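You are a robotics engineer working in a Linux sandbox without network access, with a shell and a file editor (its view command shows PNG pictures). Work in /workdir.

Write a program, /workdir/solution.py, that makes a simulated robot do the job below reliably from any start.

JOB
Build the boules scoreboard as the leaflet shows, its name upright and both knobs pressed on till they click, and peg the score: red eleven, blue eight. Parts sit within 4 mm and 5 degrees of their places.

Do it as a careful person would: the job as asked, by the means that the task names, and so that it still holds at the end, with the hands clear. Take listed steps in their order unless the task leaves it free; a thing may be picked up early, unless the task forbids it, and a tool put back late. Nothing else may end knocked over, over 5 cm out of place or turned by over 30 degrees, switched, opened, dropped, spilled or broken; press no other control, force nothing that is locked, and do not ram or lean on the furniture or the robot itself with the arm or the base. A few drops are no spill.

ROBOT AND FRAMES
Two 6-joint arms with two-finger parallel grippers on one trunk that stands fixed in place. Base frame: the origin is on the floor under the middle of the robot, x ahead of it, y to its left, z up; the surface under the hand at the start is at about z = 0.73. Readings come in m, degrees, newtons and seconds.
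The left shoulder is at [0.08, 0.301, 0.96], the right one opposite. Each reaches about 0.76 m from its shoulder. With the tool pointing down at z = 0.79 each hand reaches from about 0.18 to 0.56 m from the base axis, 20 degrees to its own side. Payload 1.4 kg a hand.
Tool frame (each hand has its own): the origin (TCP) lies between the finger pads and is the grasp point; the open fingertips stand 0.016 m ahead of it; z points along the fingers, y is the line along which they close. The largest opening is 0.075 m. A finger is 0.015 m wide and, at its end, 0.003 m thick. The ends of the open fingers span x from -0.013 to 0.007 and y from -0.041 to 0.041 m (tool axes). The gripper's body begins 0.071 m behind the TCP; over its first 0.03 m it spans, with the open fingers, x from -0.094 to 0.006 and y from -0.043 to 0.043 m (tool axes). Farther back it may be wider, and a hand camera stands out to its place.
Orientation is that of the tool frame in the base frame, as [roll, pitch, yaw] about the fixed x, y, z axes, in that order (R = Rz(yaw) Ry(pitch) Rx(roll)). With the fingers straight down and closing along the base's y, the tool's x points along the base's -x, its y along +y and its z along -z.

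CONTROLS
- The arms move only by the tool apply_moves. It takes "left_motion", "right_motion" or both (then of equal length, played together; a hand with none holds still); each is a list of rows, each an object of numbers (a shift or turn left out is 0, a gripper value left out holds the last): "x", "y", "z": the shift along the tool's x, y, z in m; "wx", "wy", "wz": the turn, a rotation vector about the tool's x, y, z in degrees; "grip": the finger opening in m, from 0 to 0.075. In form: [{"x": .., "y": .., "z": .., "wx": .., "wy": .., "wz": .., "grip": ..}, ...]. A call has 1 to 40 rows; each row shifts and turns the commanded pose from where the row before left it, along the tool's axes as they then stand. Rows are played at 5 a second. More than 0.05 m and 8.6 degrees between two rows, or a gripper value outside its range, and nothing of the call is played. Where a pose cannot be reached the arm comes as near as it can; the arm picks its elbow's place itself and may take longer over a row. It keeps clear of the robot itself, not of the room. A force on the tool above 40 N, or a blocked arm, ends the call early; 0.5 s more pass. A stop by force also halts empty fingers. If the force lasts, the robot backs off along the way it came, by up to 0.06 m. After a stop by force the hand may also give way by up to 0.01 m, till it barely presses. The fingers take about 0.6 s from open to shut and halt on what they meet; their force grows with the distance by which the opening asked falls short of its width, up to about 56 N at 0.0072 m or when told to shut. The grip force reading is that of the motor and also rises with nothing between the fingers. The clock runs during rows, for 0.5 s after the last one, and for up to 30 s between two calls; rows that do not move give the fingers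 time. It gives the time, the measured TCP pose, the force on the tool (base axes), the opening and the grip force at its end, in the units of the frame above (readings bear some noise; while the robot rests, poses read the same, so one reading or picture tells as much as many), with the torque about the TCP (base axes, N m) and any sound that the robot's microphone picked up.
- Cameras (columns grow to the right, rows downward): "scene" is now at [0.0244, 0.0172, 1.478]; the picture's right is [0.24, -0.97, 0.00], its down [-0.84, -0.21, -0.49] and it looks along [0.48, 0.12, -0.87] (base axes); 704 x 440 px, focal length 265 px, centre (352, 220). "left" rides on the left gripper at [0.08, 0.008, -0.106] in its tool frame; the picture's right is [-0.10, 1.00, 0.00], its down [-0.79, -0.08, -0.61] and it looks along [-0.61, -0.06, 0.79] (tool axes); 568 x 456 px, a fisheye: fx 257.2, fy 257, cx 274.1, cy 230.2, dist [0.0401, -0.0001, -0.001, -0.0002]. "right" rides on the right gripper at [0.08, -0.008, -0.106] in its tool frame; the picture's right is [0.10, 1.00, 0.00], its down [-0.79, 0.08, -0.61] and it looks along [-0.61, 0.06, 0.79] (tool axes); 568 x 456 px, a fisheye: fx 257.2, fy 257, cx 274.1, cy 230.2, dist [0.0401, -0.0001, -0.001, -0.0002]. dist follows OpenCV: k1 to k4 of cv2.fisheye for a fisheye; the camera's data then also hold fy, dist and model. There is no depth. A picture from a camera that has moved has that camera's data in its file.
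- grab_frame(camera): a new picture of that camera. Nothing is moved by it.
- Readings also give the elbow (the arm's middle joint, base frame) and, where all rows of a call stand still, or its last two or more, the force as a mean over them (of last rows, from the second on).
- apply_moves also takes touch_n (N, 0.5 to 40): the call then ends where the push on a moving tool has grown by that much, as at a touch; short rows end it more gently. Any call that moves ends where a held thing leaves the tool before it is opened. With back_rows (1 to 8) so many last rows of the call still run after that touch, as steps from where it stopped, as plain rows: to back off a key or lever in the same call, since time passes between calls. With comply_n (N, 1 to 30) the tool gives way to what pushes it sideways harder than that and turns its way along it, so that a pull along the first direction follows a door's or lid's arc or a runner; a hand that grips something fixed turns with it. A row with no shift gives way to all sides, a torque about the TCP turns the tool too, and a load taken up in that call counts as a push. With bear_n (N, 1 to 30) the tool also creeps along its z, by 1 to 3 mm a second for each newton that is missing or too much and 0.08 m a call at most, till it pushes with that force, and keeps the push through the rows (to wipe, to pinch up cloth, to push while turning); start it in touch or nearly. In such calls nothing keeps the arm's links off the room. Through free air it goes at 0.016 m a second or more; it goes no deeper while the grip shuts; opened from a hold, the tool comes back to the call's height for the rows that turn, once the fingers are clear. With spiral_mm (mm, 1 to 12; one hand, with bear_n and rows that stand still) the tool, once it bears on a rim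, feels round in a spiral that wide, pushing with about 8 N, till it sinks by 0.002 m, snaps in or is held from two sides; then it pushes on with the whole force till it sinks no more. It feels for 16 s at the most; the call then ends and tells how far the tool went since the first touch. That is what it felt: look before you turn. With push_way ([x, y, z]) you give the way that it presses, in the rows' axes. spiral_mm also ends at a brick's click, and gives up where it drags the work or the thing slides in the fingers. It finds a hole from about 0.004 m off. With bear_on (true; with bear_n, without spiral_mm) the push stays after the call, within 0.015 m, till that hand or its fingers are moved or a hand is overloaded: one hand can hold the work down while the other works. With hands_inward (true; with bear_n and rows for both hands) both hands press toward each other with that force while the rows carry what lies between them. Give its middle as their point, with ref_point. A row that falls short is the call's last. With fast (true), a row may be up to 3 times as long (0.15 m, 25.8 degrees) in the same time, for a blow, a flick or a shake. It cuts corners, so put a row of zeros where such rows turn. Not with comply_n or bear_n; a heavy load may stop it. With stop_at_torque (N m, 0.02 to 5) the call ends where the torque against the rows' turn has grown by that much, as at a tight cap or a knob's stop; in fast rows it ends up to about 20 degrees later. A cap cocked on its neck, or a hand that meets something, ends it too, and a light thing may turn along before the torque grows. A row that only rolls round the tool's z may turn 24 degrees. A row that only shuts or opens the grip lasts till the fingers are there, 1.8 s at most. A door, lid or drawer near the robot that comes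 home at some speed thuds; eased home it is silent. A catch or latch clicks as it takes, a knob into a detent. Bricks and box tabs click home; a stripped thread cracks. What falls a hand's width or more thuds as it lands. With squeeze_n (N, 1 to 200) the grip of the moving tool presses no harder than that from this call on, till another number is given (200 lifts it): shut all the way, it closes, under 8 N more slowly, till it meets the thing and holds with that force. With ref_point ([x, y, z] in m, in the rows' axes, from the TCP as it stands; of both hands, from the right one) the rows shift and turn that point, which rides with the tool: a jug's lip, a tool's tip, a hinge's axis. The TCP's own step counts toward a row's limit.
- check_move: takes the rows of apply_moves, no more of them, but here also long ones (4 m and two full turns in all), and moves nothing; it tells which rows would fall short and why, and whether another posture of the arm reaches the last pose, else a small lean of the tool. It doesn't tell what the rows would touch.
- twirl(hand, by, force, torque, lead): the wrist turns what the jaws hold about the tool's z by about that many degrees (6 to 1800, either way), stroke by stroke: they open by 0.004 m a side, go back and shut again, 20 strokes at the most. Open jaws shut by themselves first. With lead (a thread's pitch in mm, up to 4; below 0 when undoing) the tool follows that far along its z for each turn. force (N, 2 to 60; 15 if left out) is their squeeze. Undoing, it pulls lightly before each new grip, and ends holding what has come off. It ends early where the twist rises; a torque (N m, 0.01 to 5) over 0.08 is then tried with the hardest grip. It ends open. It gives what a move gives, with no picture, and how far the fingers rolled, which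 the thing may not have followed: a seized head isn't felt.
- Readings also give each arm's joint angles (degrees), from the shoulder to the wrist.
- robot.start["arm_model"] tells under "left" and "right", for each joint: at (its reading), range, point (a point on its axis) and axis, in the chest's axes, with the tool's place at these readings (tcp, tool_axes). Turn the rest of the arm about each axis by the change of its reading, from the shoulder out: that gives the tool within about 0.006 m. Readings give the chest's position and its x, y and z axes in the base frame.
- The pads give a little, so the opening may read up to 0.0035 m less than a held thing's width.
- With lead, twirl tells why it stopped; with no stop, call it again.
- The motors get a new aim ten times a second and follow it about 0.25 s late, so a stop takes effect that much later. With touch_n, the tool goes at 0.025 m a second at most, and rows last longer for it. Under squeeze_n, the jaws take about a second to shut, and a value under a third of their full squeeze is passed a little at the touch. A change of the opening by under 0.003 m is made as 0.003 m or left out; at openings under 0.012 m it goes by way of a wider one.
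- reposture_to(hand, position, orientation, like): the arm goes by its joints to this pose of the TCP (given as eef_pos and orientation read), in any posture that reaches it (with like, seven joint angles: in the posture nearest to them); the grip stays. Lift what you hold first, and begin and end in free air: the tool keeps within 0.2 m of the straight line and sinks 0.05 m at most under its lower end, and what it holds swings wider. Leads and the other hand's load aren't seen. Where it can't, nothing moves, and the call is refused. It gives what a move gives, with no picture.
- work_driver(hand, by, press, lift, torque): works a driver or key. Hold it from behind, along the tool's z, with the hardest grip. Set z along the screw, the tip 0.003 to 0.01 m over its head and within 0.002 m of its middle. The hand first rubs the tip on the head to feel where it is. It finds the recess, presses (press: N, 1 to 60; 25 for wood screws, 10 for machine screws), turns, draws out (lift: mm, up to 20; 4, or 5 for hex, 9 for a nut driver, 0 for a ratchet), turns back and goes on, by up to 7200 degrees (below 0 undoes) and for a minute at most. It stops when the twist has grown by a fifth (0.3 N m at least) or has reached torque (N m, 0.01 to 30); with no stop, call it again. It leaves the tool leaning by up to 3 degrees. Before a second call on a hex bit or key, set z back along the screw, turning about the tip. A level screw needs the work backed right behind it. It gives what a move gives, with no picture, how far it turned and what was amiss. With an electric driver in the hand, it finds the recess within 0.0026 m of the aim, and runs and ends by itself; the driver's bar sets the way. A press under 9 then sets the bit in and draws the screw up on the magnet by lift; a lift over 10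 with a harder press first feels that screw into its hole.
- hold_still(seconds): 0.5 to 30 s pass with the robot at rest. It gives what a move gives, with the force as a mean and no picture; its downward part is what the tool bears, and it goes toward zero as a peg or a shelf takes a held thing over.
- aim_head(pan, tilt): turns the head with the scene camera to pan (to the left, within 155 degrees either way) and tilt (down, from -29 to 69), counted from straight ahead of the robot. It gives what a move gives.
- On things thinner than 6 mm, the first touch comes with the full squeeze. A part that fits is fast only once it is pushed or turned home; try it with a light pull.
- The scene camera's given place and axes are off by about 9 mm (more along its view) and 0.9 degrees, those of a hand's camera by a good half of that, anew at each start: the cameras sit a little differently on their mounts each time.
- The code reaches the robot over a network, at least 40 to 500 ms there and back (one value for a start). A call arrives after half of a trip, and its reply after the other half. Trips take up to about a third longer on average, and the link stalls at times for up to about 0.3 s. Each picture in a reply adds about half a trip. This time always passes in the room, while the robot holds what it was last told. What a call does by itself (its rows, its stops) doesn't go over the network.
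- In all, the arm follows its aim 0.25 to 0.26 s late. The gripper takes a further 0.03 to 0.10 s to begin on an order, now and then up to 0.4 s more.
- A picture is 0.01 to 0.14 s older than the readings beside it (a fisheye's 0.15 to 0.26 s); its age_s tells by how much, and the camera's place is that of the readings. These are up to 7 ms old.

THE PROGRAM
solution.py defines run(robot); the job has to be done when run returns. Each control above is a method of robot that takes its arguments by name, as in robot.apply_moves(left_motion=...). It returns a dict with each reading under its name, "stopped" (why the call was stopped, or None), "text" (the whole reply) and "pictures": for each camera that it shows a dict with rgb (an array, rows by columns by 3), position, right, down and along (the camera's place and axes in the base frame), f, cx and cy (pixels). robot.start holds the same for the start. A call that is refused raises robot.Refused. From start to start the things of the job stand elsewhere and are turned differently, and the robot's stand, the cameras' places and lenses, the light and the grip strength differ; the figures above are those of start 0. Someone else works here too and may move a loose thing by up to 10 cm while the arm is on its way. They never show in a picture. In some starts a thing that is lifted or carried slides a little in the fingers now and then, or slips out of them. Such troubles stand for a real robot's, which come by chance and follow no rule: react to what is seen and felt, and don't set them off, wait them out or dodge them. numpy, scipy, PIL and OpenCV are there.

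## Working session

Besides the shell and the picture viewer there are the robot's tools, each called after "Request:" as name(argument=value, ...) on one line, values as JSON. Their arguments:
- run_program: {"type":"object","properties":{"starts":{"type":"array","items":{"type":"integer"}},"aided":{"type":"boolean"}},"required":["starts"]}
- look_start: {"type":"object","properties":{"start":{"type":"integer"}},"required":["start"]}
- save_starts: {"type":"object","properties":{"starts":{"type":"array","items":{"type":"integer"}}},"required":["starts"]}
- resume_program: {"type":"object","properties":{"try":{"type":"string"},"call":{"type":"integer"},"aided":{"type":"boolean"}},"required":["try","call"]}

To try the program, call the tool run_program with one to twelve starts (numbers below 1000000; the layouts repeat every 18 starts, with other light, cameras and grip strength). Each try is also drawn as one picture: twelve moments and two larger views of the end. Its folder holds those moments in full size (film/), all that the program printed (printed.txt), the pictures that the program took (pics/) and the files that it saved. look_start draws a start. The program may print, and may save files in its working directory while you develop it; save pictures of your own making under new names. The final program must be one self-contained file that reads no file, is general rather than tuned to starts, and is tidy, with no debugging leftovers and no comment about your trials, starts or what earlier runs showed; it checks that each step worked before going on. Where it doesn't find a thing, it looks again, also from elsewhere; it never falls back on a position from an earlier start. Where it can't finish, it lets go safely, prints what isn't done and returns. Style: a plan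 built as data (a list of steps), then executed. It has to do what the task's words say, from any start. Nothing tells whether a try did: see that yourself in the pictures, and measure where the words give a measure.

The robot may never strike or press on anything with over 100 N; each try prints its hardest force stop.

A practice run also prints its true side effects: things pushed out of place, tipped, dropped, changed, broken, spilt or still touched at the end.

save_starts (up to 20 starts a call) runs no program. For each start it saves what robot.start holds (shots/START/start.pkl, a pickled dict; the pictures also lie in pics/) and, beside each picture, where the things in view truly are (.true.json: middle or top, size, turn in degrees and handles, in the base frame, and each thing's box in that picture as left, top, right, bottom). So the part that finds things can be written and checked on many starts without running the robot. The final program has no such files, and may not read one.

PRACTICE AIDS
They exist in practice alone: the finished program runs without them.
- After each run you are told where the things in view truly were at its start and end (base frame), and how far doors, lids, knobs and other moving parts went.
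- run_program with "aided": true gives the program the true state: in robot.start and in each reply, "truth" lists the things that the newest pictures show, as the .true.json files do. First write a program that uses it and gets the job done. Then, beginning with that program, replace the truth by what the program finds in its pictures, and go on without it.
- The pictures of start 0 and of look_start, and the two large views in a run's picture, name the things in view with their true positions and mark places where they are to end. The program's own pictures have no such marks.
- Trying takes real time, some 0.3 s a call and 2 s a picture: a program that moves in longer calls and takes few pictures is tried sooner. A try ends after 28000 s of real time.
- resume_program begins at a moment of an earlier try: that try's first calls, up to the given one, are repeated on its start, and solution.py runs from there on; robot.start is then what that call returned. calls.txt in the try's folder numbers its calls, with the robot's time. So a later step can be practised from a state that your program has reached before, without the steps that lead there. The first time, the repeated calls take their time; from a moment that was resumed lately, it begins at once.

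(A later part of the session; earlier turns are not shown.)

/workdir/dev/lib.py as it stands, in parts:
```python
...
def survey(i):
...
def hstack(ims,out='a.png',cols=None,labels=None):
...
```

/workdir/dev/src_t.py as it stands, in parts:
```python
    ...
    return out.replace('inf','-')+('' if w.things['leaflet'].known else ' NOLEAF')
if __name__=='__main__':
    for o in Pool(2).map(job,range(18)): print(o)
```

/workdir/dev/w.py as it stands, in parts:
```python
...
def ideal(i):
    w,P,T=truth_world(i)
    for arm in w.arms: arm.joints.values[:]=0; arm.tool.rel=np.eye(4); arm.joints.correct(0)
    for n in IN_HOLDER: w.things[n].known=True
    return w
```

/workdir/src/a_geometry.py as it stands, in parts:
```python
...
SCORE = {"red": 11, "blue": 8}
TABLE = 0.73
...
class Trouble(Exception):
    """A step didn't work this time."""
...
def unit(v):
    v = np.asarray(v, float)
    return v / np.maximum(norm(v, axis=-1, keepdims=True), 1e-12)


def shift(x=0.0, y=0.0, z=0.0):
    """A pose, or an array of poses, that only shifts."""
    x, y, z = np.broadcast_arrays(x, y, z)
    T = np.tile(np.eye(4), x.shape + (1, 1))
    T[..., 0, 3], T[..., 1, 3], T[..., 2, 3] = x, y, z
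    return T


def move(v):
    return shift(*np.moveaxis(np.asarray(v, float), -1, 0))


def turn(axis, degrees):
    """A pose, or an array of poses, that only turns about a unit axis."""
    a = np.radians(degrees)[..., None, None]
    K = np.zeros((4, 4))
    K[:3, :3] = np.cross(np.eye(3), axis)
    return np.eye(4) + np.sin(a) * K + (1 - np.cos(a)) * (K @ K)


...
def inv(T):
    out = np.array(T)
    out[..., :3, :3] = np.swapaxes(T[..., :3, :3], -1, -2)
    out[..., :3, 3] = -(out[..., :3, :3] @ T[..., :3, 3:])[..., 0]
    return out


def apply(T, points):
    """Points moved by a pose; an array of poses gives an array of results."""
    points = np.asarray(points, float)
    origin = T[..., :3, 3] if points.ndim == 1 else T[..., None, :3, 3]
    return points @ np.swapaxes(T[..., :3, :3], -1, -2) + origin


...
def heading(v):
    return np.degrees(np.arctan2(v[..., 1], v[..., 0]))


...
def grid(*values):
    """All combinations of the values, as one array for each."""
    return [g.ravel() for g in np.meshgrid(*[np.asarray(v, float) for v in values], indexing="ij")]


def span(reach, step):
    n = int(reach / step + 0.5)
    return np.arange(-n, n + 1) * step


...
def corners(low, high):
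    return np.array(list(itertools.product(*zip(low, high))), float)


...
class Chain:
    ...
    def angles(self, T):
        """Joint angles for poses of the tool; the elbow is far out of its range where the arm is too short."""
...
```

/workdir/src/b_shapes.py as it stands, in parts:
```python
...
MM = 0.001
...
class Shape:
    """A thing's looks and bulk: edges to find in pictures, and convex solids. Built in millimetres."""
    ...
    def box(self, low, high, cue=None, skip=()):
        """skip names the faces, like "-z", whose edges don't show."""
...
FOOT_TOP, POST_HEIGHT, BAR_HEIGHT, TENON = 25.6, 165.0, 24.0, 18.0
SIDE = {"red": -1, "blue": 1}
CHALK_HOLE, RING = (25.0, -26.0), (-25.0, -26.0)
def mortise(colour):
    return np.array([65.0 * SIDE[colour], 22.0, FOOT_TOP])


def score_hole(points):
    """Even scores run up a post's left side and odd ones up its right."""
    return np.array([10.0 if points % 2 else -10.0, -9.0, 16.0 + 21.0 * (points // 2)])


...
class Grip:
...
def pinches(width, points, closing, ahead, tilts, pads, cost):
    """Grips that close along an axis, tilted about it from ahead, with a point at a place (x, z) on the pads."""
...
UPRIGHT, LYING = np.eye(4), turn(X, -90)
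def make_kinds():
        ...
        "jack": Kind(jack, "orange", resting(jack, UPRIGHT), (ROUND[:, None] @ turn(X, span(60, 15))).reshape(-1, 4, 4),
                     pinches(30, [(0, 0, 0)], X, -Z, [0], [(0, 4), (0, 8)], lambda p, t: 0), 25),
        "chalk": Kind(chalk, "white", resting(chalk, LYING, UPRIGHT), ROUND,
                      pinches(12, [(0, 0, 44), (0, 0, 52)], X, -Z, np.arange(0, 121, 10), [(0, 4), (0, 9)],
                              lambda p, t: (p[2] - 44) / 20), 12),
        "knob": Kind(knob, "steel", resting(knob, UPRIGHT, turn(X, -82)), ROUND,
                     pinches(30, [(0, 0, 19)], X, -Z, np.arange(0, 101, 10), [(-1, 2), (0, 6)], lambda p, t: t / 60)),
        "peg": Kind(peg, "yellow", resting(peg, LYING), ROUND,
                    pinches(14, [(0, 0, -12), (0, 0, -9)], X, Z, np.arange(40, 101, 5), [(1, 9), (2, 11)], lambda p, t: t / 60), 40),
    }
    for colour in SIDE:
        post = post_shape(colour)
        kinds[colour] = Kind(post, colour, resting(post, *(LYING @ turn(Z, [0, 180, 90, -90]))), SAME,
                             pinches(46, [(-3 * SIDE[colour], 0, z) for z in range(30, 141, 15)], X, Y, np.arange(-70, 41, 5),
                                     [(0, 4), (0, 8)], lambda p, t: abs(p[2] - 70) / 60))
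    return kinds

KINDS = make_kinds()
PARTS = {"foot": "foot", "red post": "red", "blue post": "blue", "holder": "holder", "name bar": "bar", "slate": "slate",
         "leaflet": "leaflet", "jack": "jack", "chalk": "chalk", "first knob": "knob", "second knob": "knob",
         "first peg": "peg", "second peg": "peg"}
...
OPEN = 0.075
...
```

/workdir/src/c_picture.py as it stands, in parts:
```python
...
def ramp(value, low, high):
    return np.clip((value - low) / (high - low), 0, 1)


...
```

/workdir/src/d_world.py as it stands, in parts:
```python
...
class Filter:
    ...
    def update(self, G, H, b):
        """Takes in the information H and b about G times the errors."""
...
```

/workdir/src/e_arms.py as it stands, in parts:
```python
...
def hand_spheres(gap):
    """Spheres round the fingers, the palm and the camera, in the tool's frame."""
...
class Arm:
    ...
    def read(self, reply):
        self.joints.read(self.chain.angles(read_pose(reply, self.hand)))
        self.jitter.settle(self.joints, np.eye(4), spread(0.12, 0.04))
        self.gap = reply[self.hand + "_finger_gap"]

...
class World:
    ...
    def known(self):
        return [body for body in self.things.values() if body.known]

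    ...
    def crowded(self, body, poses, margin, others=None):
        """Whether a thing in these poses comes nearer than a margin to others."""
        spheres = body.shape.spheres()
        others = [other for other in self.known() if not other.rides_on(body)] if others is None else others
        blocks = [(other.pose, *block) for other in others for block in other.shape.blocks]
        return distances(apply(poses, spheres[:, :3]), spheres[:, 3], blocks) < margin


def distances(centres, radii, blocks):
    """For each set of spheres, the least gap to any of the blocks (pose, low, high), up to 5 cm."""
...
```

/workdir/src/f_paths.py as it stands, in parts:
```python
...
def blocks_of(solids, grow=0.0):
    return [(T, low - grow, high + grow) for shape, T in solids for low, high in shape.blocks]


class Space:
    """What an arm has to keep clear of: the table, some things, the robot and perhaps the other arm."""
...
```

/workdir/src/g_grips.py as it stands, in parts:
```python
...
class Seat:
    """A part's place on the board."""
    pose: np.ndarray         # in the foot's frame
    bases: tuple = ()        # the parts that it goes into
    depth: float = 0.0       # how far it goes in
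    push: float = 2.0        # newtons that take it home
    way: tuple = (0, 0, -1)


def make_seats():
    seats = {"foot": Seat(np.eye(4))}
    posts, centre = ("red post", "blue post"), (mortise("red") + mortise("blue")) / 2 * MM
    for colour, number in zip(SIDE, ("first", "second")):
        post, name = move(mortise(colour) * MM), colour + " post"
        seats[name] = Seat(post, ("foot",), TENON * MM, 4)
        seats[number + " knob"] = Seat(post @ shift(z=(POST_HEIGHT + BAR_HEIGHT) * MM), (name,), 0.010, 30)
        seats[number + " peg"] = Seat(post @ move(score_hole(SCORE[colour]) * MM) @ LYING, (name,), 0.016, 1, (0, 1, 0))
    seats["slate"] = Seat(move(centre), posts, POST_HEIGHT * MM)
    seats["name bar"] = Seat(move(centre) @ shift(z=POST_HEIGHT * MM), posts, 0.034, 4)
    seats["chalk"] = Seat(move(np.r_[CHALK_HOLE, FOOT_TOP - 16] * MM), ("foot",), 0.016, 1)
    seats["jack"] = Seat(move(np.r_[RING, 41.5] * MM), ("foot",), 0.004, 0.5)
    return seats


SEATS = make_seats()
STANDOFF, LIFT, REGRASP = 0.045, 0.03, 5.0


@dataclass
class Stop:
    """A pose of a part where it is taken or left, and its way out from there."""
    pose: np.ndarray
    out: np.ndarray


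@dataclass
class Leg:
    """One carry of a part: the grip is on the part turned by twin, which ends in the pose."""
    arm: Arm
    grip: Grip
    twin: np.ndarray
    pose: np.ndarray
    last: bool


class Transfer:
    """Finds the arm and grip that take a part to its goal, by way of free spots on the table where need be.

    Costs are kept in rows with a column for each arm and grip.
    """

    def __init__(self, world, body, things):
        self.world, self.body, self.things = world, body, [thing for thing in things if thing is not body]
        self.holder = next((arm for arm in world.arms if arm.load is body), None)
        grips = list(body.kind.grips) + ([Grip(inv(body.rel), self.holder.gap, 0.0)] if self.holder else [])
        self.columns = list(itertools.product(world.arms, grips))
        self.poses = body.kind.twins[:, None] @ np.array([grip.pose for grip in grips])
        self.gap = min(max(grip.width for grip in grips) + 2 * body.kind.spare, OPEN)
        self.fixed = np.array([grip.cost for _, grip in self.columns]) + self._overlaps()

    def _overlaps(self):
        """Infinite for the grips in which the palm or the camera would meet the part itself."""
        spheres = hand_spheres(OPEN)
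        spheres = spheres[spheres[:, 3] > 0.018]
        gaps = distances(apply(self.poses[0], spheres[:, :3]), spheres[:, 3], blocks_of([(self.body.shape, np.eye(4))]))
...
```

View /workdir/pics/a.png

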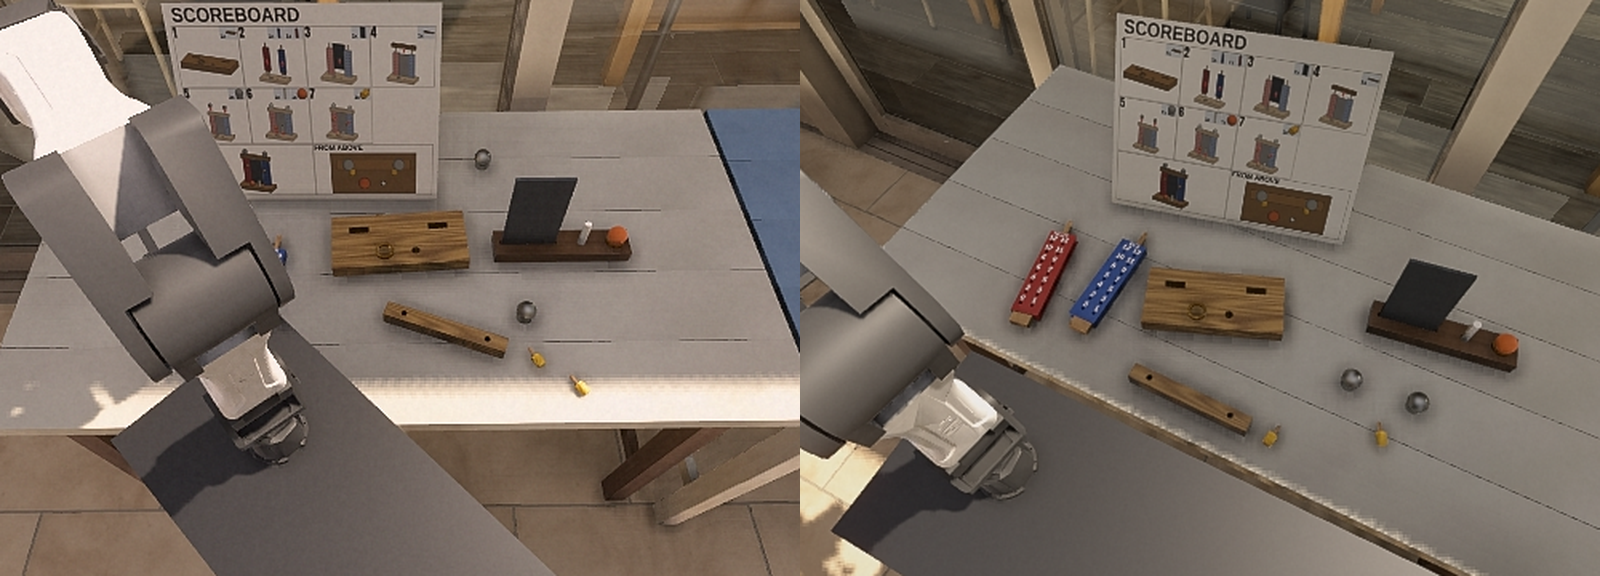

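```bash
cd /workdir; python - <<'E'
p='src/g_grips.py'; s=open(p).read()
s=s[:s.index('SEATS = make_seats()')]
s=s.replace('''    way: tuple = (0, 0, -1)
''','''    way: tuple = (0, 0, -1)
    slides: tuple = (0.0,)   # how far short of its place it may be let go
''').replace('Seat(move(centre), posts, POST_HEIGHT * MM)','Seat(move(centre), posts, POST_HEIGHT * MM, 1, slides=(0, 0.01, 0.02, 0.03, 0.045))')
s+='''SEATS = make_seats()
STANDOFF, LIFT, REGRASP = 0.045, 0.03, 5.0


class Stop:
    """Where a part is taken or left: its equally good poses, their ways out and their costs."""

    def __init__(self, kind, pose, out=LIFT * Z, slides=(0.0,)):
        slides = np.repeat(slides, len(kind.twins))
        self.twins = np.resize(kind.twins, (len(slides), 4, 4))
        self.poses = move(slides[:, None] * unit(out)) @ pose @ self.twins
        self.outs, self.slides = out - slides[:, None] * unit(out), slides


def seat_stop(name, board):
    seat = SEATS[name]
    return Stop(KINDS[PARTS[name]], board @ seat.pose, -board[:3, :3] @ seat.way * (seat.depth + 0.02), seat.slides)


@dataclass
class Leg:
    """One carry of a part: the grip is on the part turned by twin; it ends in one of a stop's poses."""
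    arm: Arm
    grip: Grip
    twin: np.ndarray
    stop: Stop
    choice: int


class Transfer:
    """Finds the arm and grip that take a part to its goal, by way of free spots on the table where need be.

    Costs are kept in rows with a column for each arm and grip.
    """

    def __init__(self, arms, body, things):
        self.arms, self.body, self.things = arms, body, [thing for thing in things if thing is not body]
        self.holder = next((arm for arm in arms if arm.load is body), None)
        grips = list(body.kind.grips) + ([Grip(inv(body.rel), self.holder.gap, 0.0)] if self.holder else [])
        self.columns, self.grips = list(itertools.product(arms, grips)), np.array([grip.pose for grip in grips])
        self.gap = min(max(grip.width for grip in grips) + 2 * body.kind.spare, OPEN)
        self.spheres = hand_spheres(self.gap)
        bulky = self.spheres[self.spheres[:, 3] > 0.018]
        fits = distances(apply(self.grips, bulky[:, :3]), bulky[:, 3], blocks_of([(body.shape, np.eye(4))])) > 0.003
        self.fixed = np.tile([grip.cost if fit else np.inf for grip, fit in zip(grips, fits)], 2)
        if self.holder:
            self.fixed[[len(grips) - 1, -1]] = np.inf

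    def costs(self, stop, exact=True, wanted=None):
        """The cost of each column at a stop, and its best pose; only exact ones heed what is in the way."""
        tools, rows = stop.poses[:, None] @ self.grips, []
        outs = np.broadcast_to(stop.outs[:, None], tools[..., :3, 3].shape)
        lowest = (tools[..., 2, :3] @ self.spheres[:, :3].T - self.spheres[:, 3]).min(-1) + tools[..., 2, 3]
        checks = [(0, 0), (0, 1), (1, 0), (0, 0.2), (0.4, 0), (0, 0.5)]
        for arm, some in zip(self.arms, np.ones((2, 1), bool) if wanted is None else wanted.reshape(2, -1)):
            live = (tools[..., 2, 2] < 0.35) & (lowest > TABLE - 0.0005) & some
            cost, space = np.zeros(live.shape), Space(arm, self.gap, self.things)
            for back, out in checks if exact else checks[:2]:
                q = arm.angles(move(out * outs[live]) @ tools[live] @ shift(z=-back * STANDOFF))
                slack = arm.chain.slack(q)
                here = np.where(slack > 4, 2 * ramp(slack, 22, 4) + np.abs(q[:, 4] - 90) / 60 + np.abs(q[:, 5]) / 200, np.inf)
                k = np.isfinite(here)
                if exact and k.any():
                    gaps, freedom = space.gaps(q[k], tips_down=True), space.freedom(q[k])
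                    here[k] += np.where((gaps > 0.001) & (freedom > 0), 2 * ramp(gaps, 0.012, 0.001) + ramp(freedom, 0.015, 0), np.inf)
                cost[live] = np.maximum(cost[live], here)
                live &= np.isfinite(cost)
            rows.append(np.where(live, cost + stop.slides[:, None] / 0.012, np.inf))
        return np.hstack(rows).min(0), np.hstack(rows).argmin(0)

    def source(self):
        """The cost of having the part in each column's grip, and the twin to take."""
        if self.holder:
            held = [arm is self.holder and grip is self.columns[-1][1] for arm, grip in self.columns]
            return np.where(held, 0, np.inf), np.zeros(len(held), int)
        costs, twins = self.costs(Stop(self.body.kind, self.body.pose))
        return costs + self.fixed, twins

    def outlook(self, spots):
        """A rough cost of having the part in each column's grip, regrasps included."""
        held, C = self.source()[0], np.array([self.costs(stop, exact=False)[0] for stop in spots])
        for _ in range(2 if spots else 0):
            held = np.minimum(held, (C + (C + held).min(1, keepdims=True)).min(0) + self.fixed + REGRASP)
        return held

    def plan(self, goal, spots, direct=True):
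        """The next leg of the way; spots gives the free spots when they are needed."""
        start, twins = self.source()
        stops, tables = [goal], [self.costs(goal)]
        column, best = int(np.argmin(start + tables[0][0])), 0
        if not direct or (start + tables[0][0])[column] > REGRASP + 4:
            stops += spots()
            tables += [self.costs(stop, exact=False) for stop in stops[1:]]
            column, best = self._detour(start, stops, tables, direct)
        return Leg(*self.columns[column], self.body.kind.twins[twins[column]], stops[best], tables[best][1][column])

    def _detour(self, start, stops, tables, direct):
        """The first column and stop of the cheapest way with up to three regrasps; stops get exact when they are chosen."""
        exact = {0}
        while True:
            C = np.array([table[0] for table in tables])
            levels = [np.r_[0, np.full(len(C) - 1, np.inf)]]
            for _ in range(3):
                onward = (C + levels[-1][:, None]).min(0)
                levels.append(np.r_[0, (C[1:] + onward + self.fixed).min(1) + REGRASP])
            entry, chain = start, []
            for level in levels[::-1]:
                totals = C + level[:, None] + entry
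                totals[0] += 0 if direct or chain else np.inf
                stop, column = np.unravel_index(np.argmin(totals), totals.shape)
                if np.isinf(totals[stop, column]):
                    raise Trouble("no grip leads there")
                chain.append((int(column), int(stop)))
                entry = C[stop] + self.fixed
                if stop == 0:
                    break
            rough = {stop for _, stop in chain} - exact
            if not rough:
                return chain[0]
            for stop in rough:
                tables[stop] = self.costs(stops[stop])
            exact |= rough


@dataclass(eq=False)
class Ghost:
    """A shape where a thing is going to be."""
    shape: Shape
    pose: np.ndarray


WORK_ROOM = Shape().box((-150, -95, 0), (150, 110, 220))


class Table:
    """The stretch of table that the things stand on, and the board's site on it."""

    def __init__(self, world, random):
        self.world, self.random, self.site = world, random, None
        points = [apply(thing.pose, corners(*block))[:, :2] for thing in world.known() for block in thing.shape.blocks]
        self.bounds = ConvexHull(np.vstack(points)).equations

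    def carries(self, body, poses):
        points = apply(poses, corners(*body.shape.blocks[0]))[..., :2]
        return (points @ self.bounds[:, :2].T + self.bounds[:, 2]).max((-1, -2)) < 0.02

    def fixtures(self):
        return [thing for thing in self.world.known() if not thing.kind.grips or thing.parent is self.world.things["holder"]]

    def in_the_way(self, body, sites):
        """Whether a loose thing lies where the board is to be built; those that go in first may lie closer."""
        spheres = body.shape.spheres()
        centres = apply(inv(sites) @ body.pose, spheres[:, :3])
        shape, margin = (KINDS["foot"].shape, 0.025) if "post" in body.name else (WORK_ROOM, 0.0)
        return distances(centres, spheres[:, 3], blocks_of([(shape, np.eye(4))])) < margin

    def spots(self, body, count=240, things=None):
        """Free places to lay a part down in."""
        if body.name == "slate":
            return []
        uniform = self.random.uniform
        poses = shift(uniform(0.1, 0.65, 6000), uniform(-0.5, 0.7, 6000), TABLE) @ turn(Z, uniform(0, 360, 6000)) @ body.kind.rests[0]
        poses = poses[self.carries(body, poses)]
        others = [thing for thing in self.world.known() if thing is not body] if things is None else things
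        if self.site is not None and body.name != "foot":
            others = others + [Ghost(KINDS["foot"].shape if "post" in body.name else WORK_ROOM, self.site)]
        return [Stop(body.kind, pose) for pose in poses[~self.world.crowded(body, poses, 0.03, others)][:count]]

    def choose_site(self):
        """Where all parts go in most easily, and the fewest have to be moved out of the way."""
        things, fixtures = self.world.things, self.fixtures()
        x, y, yaw = grid(np.arange(0.34, 0.54, 0.02), np.arange(-0.2, 0.55, 0.025), np.arange(-150, 10, 10))
        sites = shift(x, y, TABLE) @ turn(Z, yaw)
        sites = sites[self.carries(things["foot"], sites) & ~self.world.crowded(things["foot"], sites, 0.04, fixtures)]
        loose = [body for body in self.world.known() if body not in fixtures and body.name != "foot"]
        totals = sum(REGRASP * self.in_the_way(body, sites) for body in loose) + np.zeros(len(sites))
        names = [name for name in ("slate", "red post", "blue post", "foot", "jack", "name bar", "chalk", "first peg", "second peg")
                 if things[name].known]
        transfers = {name: Transfer(self.world.arms, things[name], fixtures) for name in names}
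        outlooks = {name: transfers[name].outlook(self.spots(things[name], 60, fixtures)) for name in names}

        def cost(name, site, exact):
            before = [other for other in SEATS if name != "foot" and list(SEATS).index(other) < list(SEATS).index(name)]
            transfers[name].things = [thing for thing in fixtures if thing.name not in before + [name]]
            transfers[name].things += [Ghost(things[other].shape, site @ SEATS[other].pose) for other in before]
            return min((transfers[name].costs(seat_stop(name, site), exact, np.isfinite(outlooks[name]))[0] + outlooks[name]).min(), 50)

        for some, exact, keep in ((names[:1], False, 400), (names[1:4], False, 120), (names[:3], True, 16), (names[3:], True, 1)):
            totals = totals + [sum(cost(name, site, exact) for name in some) for site in sites]
            best = np.argsort(totals)[:keep]
            sites, totals = sites[best], totals[best]
        self.site, self.total = sites[0], totals[0]
'''
a=s.index('def make_seats():'); b=s.index('SEATS = make_seats()')
s=s[:a]+'''def make_seats():
    """In the leaflet's order."""
    posts = {colour + " post": move(mortise(colour) * MM) for colour in SIDE}
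    centre = sum(posts.values()) / 2
    seats = {"foot": Seat(np.eye(4), depth=0.02)}
    seats.update({name: Seat(pose, ("foot",), TENON * MM, 4) for name, pose in posts.items()})
    seats["slate"] = Seat(centre, tuple(posts), POST_HEIGHT * MM, 1, slides=(0, 0.01, 0.02, 0.03, 0.045))
    seats["name bar"] = Seat(centre @ shift(z=POST_HEIGHT * MM), tuple(posts), 0.034, 4)
    for number, (name, pose) in zip(("first", "second"), posts.items()):
        seats[number + " knob"] = Seat(pose @ shift(z=(POST_HEIGHT + BAR_HEIGHT) * MM), (name,), 0.010, 30)
    seats["jack"] = Seat(move(np.r_[RING, 41.5] * MM), ("foot",), 0.004, 0.5)
    seats["chalk"] = Seat(move(np.r_[CHALK_HOLE, FOOT_TOP - 16] * MM), ("foot",), 0.016, 1)
    for number, colour, (name, pose) in zip(("first", "second"), SIDE, posts.items()):
        seats[number + " peg"] = Seat(pose @ move(score_hole(SCORE[colour]) * MM) @ LYING, (name,), 0.016, 1, (0, 1, 0))
    return seats


'''+s[b:]
open(p,'w').write(s)
p='src/b_shapes.py'; s=open(p).read()
s=s.replace('''np.arange(40, 101, 5), [(1, 9), (2, 11)], lambda p, t: t / 60), 40),''','''np.arange(40, 131, 5), [(1, 9), (2, 11)], lambda p, t: t / 60)
                    + pinches(33.5, [(0, 0, -0.75)], Z, Y, span(40, 10), [(1, 8)], lambda p, t: 2), 40),''')
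open(p,'w').write(s)
E
cd dev; python - <<'E'
# leaflet truth where no survey picture listed it
from w import *
for i in range(18):
    st,P,T=survey(i); print(i,[ (t['centre'],t['yaw']) for t in T if 'leaflet' in t['name']],[t['centre'][:2] for t in T if 'peg' in t['name']])
E
cat > site_t.py <<'E'
from w import *
from multiprocessing import Pool
def job(i):
    w=ideal(i); t0=time.time(); tb=Table(w,np.random.default_rng(0)); tb.choose_site(); S=tb.site
    out='%d: site (%.2f %.2f) %.0f total %.1f %.0fs way %s'%(i,*S[:2,3],heading(S[:3,0]),tb.total,time.time()-t0,[b.name for b in w.known() if b not in tb.fixtures() and b.name!='foot' and tb.in_the_way(b,S)])
    for n in SEATS:
        b=w.things[n]; t=Transfer(w.arms,b,w.known() if n!='foot' else tb.fixtures()); s=t.source()[0]; g=t.costs(seat_stop(n,S))[0]; k=np.argmin(s+g)
        out+=' %s %s%.0f'%(n[:1]+n.split()[-1][:2],t.columns[k][0].hand[0],(s+g)[k]) if np.isfinite((s+g)[k]) else ' %s(%.0f,%.0f)'%(n[:1]+n.split()[-1][:2],s.min(),g.min())
        b.parent=None; b.rel=S@SEATS[n].pose
    return out.replace('inf','-')
if __name__=='__main__':
    for o in Pool(2).imap(job,range(18)): print(o,flush=True)
E
python site_t.py
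```

```text
0 [([0.672, 0.378, 0.863], -86.0)] [[0.278, 0.112], [0.31, -0.054]]
1 [] [[0.33, -0.094], [0.403, -0.03]]
2 [([0.715, 0.088, 0.863], -94.0)] [[0.328, -0.08], [0.393, -0.162]]
3 [([0.818, 0.166, 0.863], -93.0)] [[0.516, -0.09], [0.372, -0.087]]
4 [([0.671, 0.075, 0.863], -87.0)] [[0.354, -0.039], [0.242, -0.122]]
5 [([0.458, 0.701, 0.863], -46.0)] [[0.41, 0.17], [0.418, 0.098]]
6 [([0.672, 0.183, 0.863], -91.0)] [[0.25, -0.105], [0.211, -0.156]]
7 [([0.798, 0.242, 0.863], -100.0)] [[0.448, -0.032], [0.439, -0.075]]
8 [([0.645, 0.26, 0.863], -92.0)] [[0.333, 0.03], [0.205, -0.065]]
9 [([0.667, 0.203, 0.863], -88.0)] [[0.261, -0.171], [0.255, -0.212]]
10 [([0.711, 0.217, 0.863], -86.0)] [[0.3, -0.103], [0.368, -0.106]]
11 [([0.778, 0.291, 0.863], -92.0)] [[0.357, 0.066], [0.387, -0.111]]
12 [([0.685, 0.287, 0.863], -78.0)] [[0.268, 0.044], [0.336, -0.093]]
13 [([0.811, 0.319, 0.863], -91.0)] [[0.426, -0.028], [0.373, -0.056]]
14 [([0.823, 0.273, 0.863], -90.0)] [[0.405, 0.008], [0.386, -0.075]]
15 [([0.698, 0.25, 0.863], -79.0)] [[0.354, -0.128], [0.255, -0.092]]
16 [([0.733, 0.154, 0.863], -89.0)] [[0.351, -0.075], [0.265, -0.093]]
17 [([0.691, 0.193, 0.863], -92.0)] [[0.323, -0.134], [0.251, -0.202]]
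0: site (0.44 0.25) -70 total 39.5 43s way [] ffo l1 rpo l4 bpo l3 ssl l5 nba l2 fkn l1 skn l1 jja r3 cch r0 fpe(2,1) spe r6
1: site (0.50 0.20) -140 total 44.0 38s way ['first knob'] ffo l0 rpo l7 bpo l2 ssl(3,2) nba l2 fkn(-,0) skn r2 jja l3 cch l0 fpe(1,2) spe l3
2: site (0.48 0.20) -130 total 43.7 52s way [] ffo l1 rpo(1,0) bpo l1 ssl r6 nba l2 fkn l2 skn l1 jja r3 cch l0 fpe(2,2) spe l4
3: site (0.52 0.10) -70 total 40.8 33s way ['name bar'] ffo l2 rpo l4 bpo l4 ssl(-,3) nba l4 fkn(0,0) skn l2 jja r3 cch r0 fpe l3 spe r3
4: site (0.44 0.12) -80 total 43.4 45s way [] ffo l1 rpo l4 bpo l3 ssl(1,3) nba l2 fkn l2 skn l4 jja r2 cch r0 fpe(2,1) spe(2,1)
5: site (0.38 0.42) 0 total 36.3 44s way ['name bar'] ffo l0 rpo l3 bpo l3 ssl l2 nba l1 fkn l1 skn l3 jja l4 cch l2 fpe l4 spe l4
6: site (0.42 0.05) -130 total 35.7 51s way [] ffo l0 rpo l1 bpo l1 ssl r3 nba r2 fkn r1 skn l3 jja r3 cch l1 fpe(2,1) spe(3,2)
7: site (0.52 0.07) -110 total 44.2 37s way ['first peg'] ffo l1 rpo l2 bpo(0,0) ssl r5 nba r4 fkn l2 skn r1 jja r3 cch r1 fpe(5,1) spe r3
8: site (0.40 -0.00) -120 total 41.6 46s way ['first peg'] ffo l1 rpo l2 bpo l2 ssl r2 nba r1 fkn r2 skn r1 jja r3 cch r1 fpe(4,1) spe(-,2)
9: site (0.42 -0.05) -140 total 34.7 57s way [] ffo r0 rpo l1 bpo l1 ssl r1 nba r5 fkn r2 skn r1 jja r3 cch r1 fpe(2,1) spe(2,2)
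10: site (0.50 0.15) -70 total 39.6 37s way [] ffo l1 rpo l3 bpo l2 ssl l11 nba l2 fkn l1 skn l2 jja r3 cch r0 fpe(2,1) spe(2,1)
11: site (0.52 0.12) -140 total 34.8 35s way ['name bar'] ffo l1 rpo l2 bpo l3 ssl r5 nba(2,0) fkn(-,0) skn r1 jja r3 cch l0 fpe l4 spe r4
12: site (0.48 0.20) -60 total 37.5 47s way [] ffo l0 rpo l2 bpo l3 ssl l4 nba l2 fkn l1 skn l1 jja r2 cch r0 fpe(2,1) spe(1,2)
13: site (0.52 0.12) -70 total 42.2 41s way ['name bar'] ffo l1 rpo l3 bpo(1,0) ssl l5 nba(2,1) fkn l1 skn l1 jja r2 cch r0 fpe l3 spe r5
14: site (0.52 0.22) -60 total 53.4 40s way ['name bar', 'second knob'] ffo l2 rpo(1,0) bpo l5 ssl l5 nba l2 fkn l1 skn(-,0) jja r2 cch r0 fpe l3 spe r3
15: site (0.42 0.12) -140 total 45.2 49s way ['name bar'] ffo l1 rpo l3 bpo l2 ssl r4 nba(2,0) fkn l2 skn r1 jja r3 cch l1 fpe(1,1) spe(2,2)
16: site (0.48 0.02) -150 total 34.4 49s way [] ffo r0 rpo l2 bpo(1,0) ssl r3 nba r2 fkn l2 skn r1 jja r3 cch r1 fpe l3 spe(2,1)
17: site (0.44 -0.00) -130 total 33.7 53s way ['name bar'] ffo l1 rpo l1 bpo l1 ssl r3 nba(4,0) fkn r1 skn r1 jja r3 cch l0 fpe r5 spe(2,2)
```

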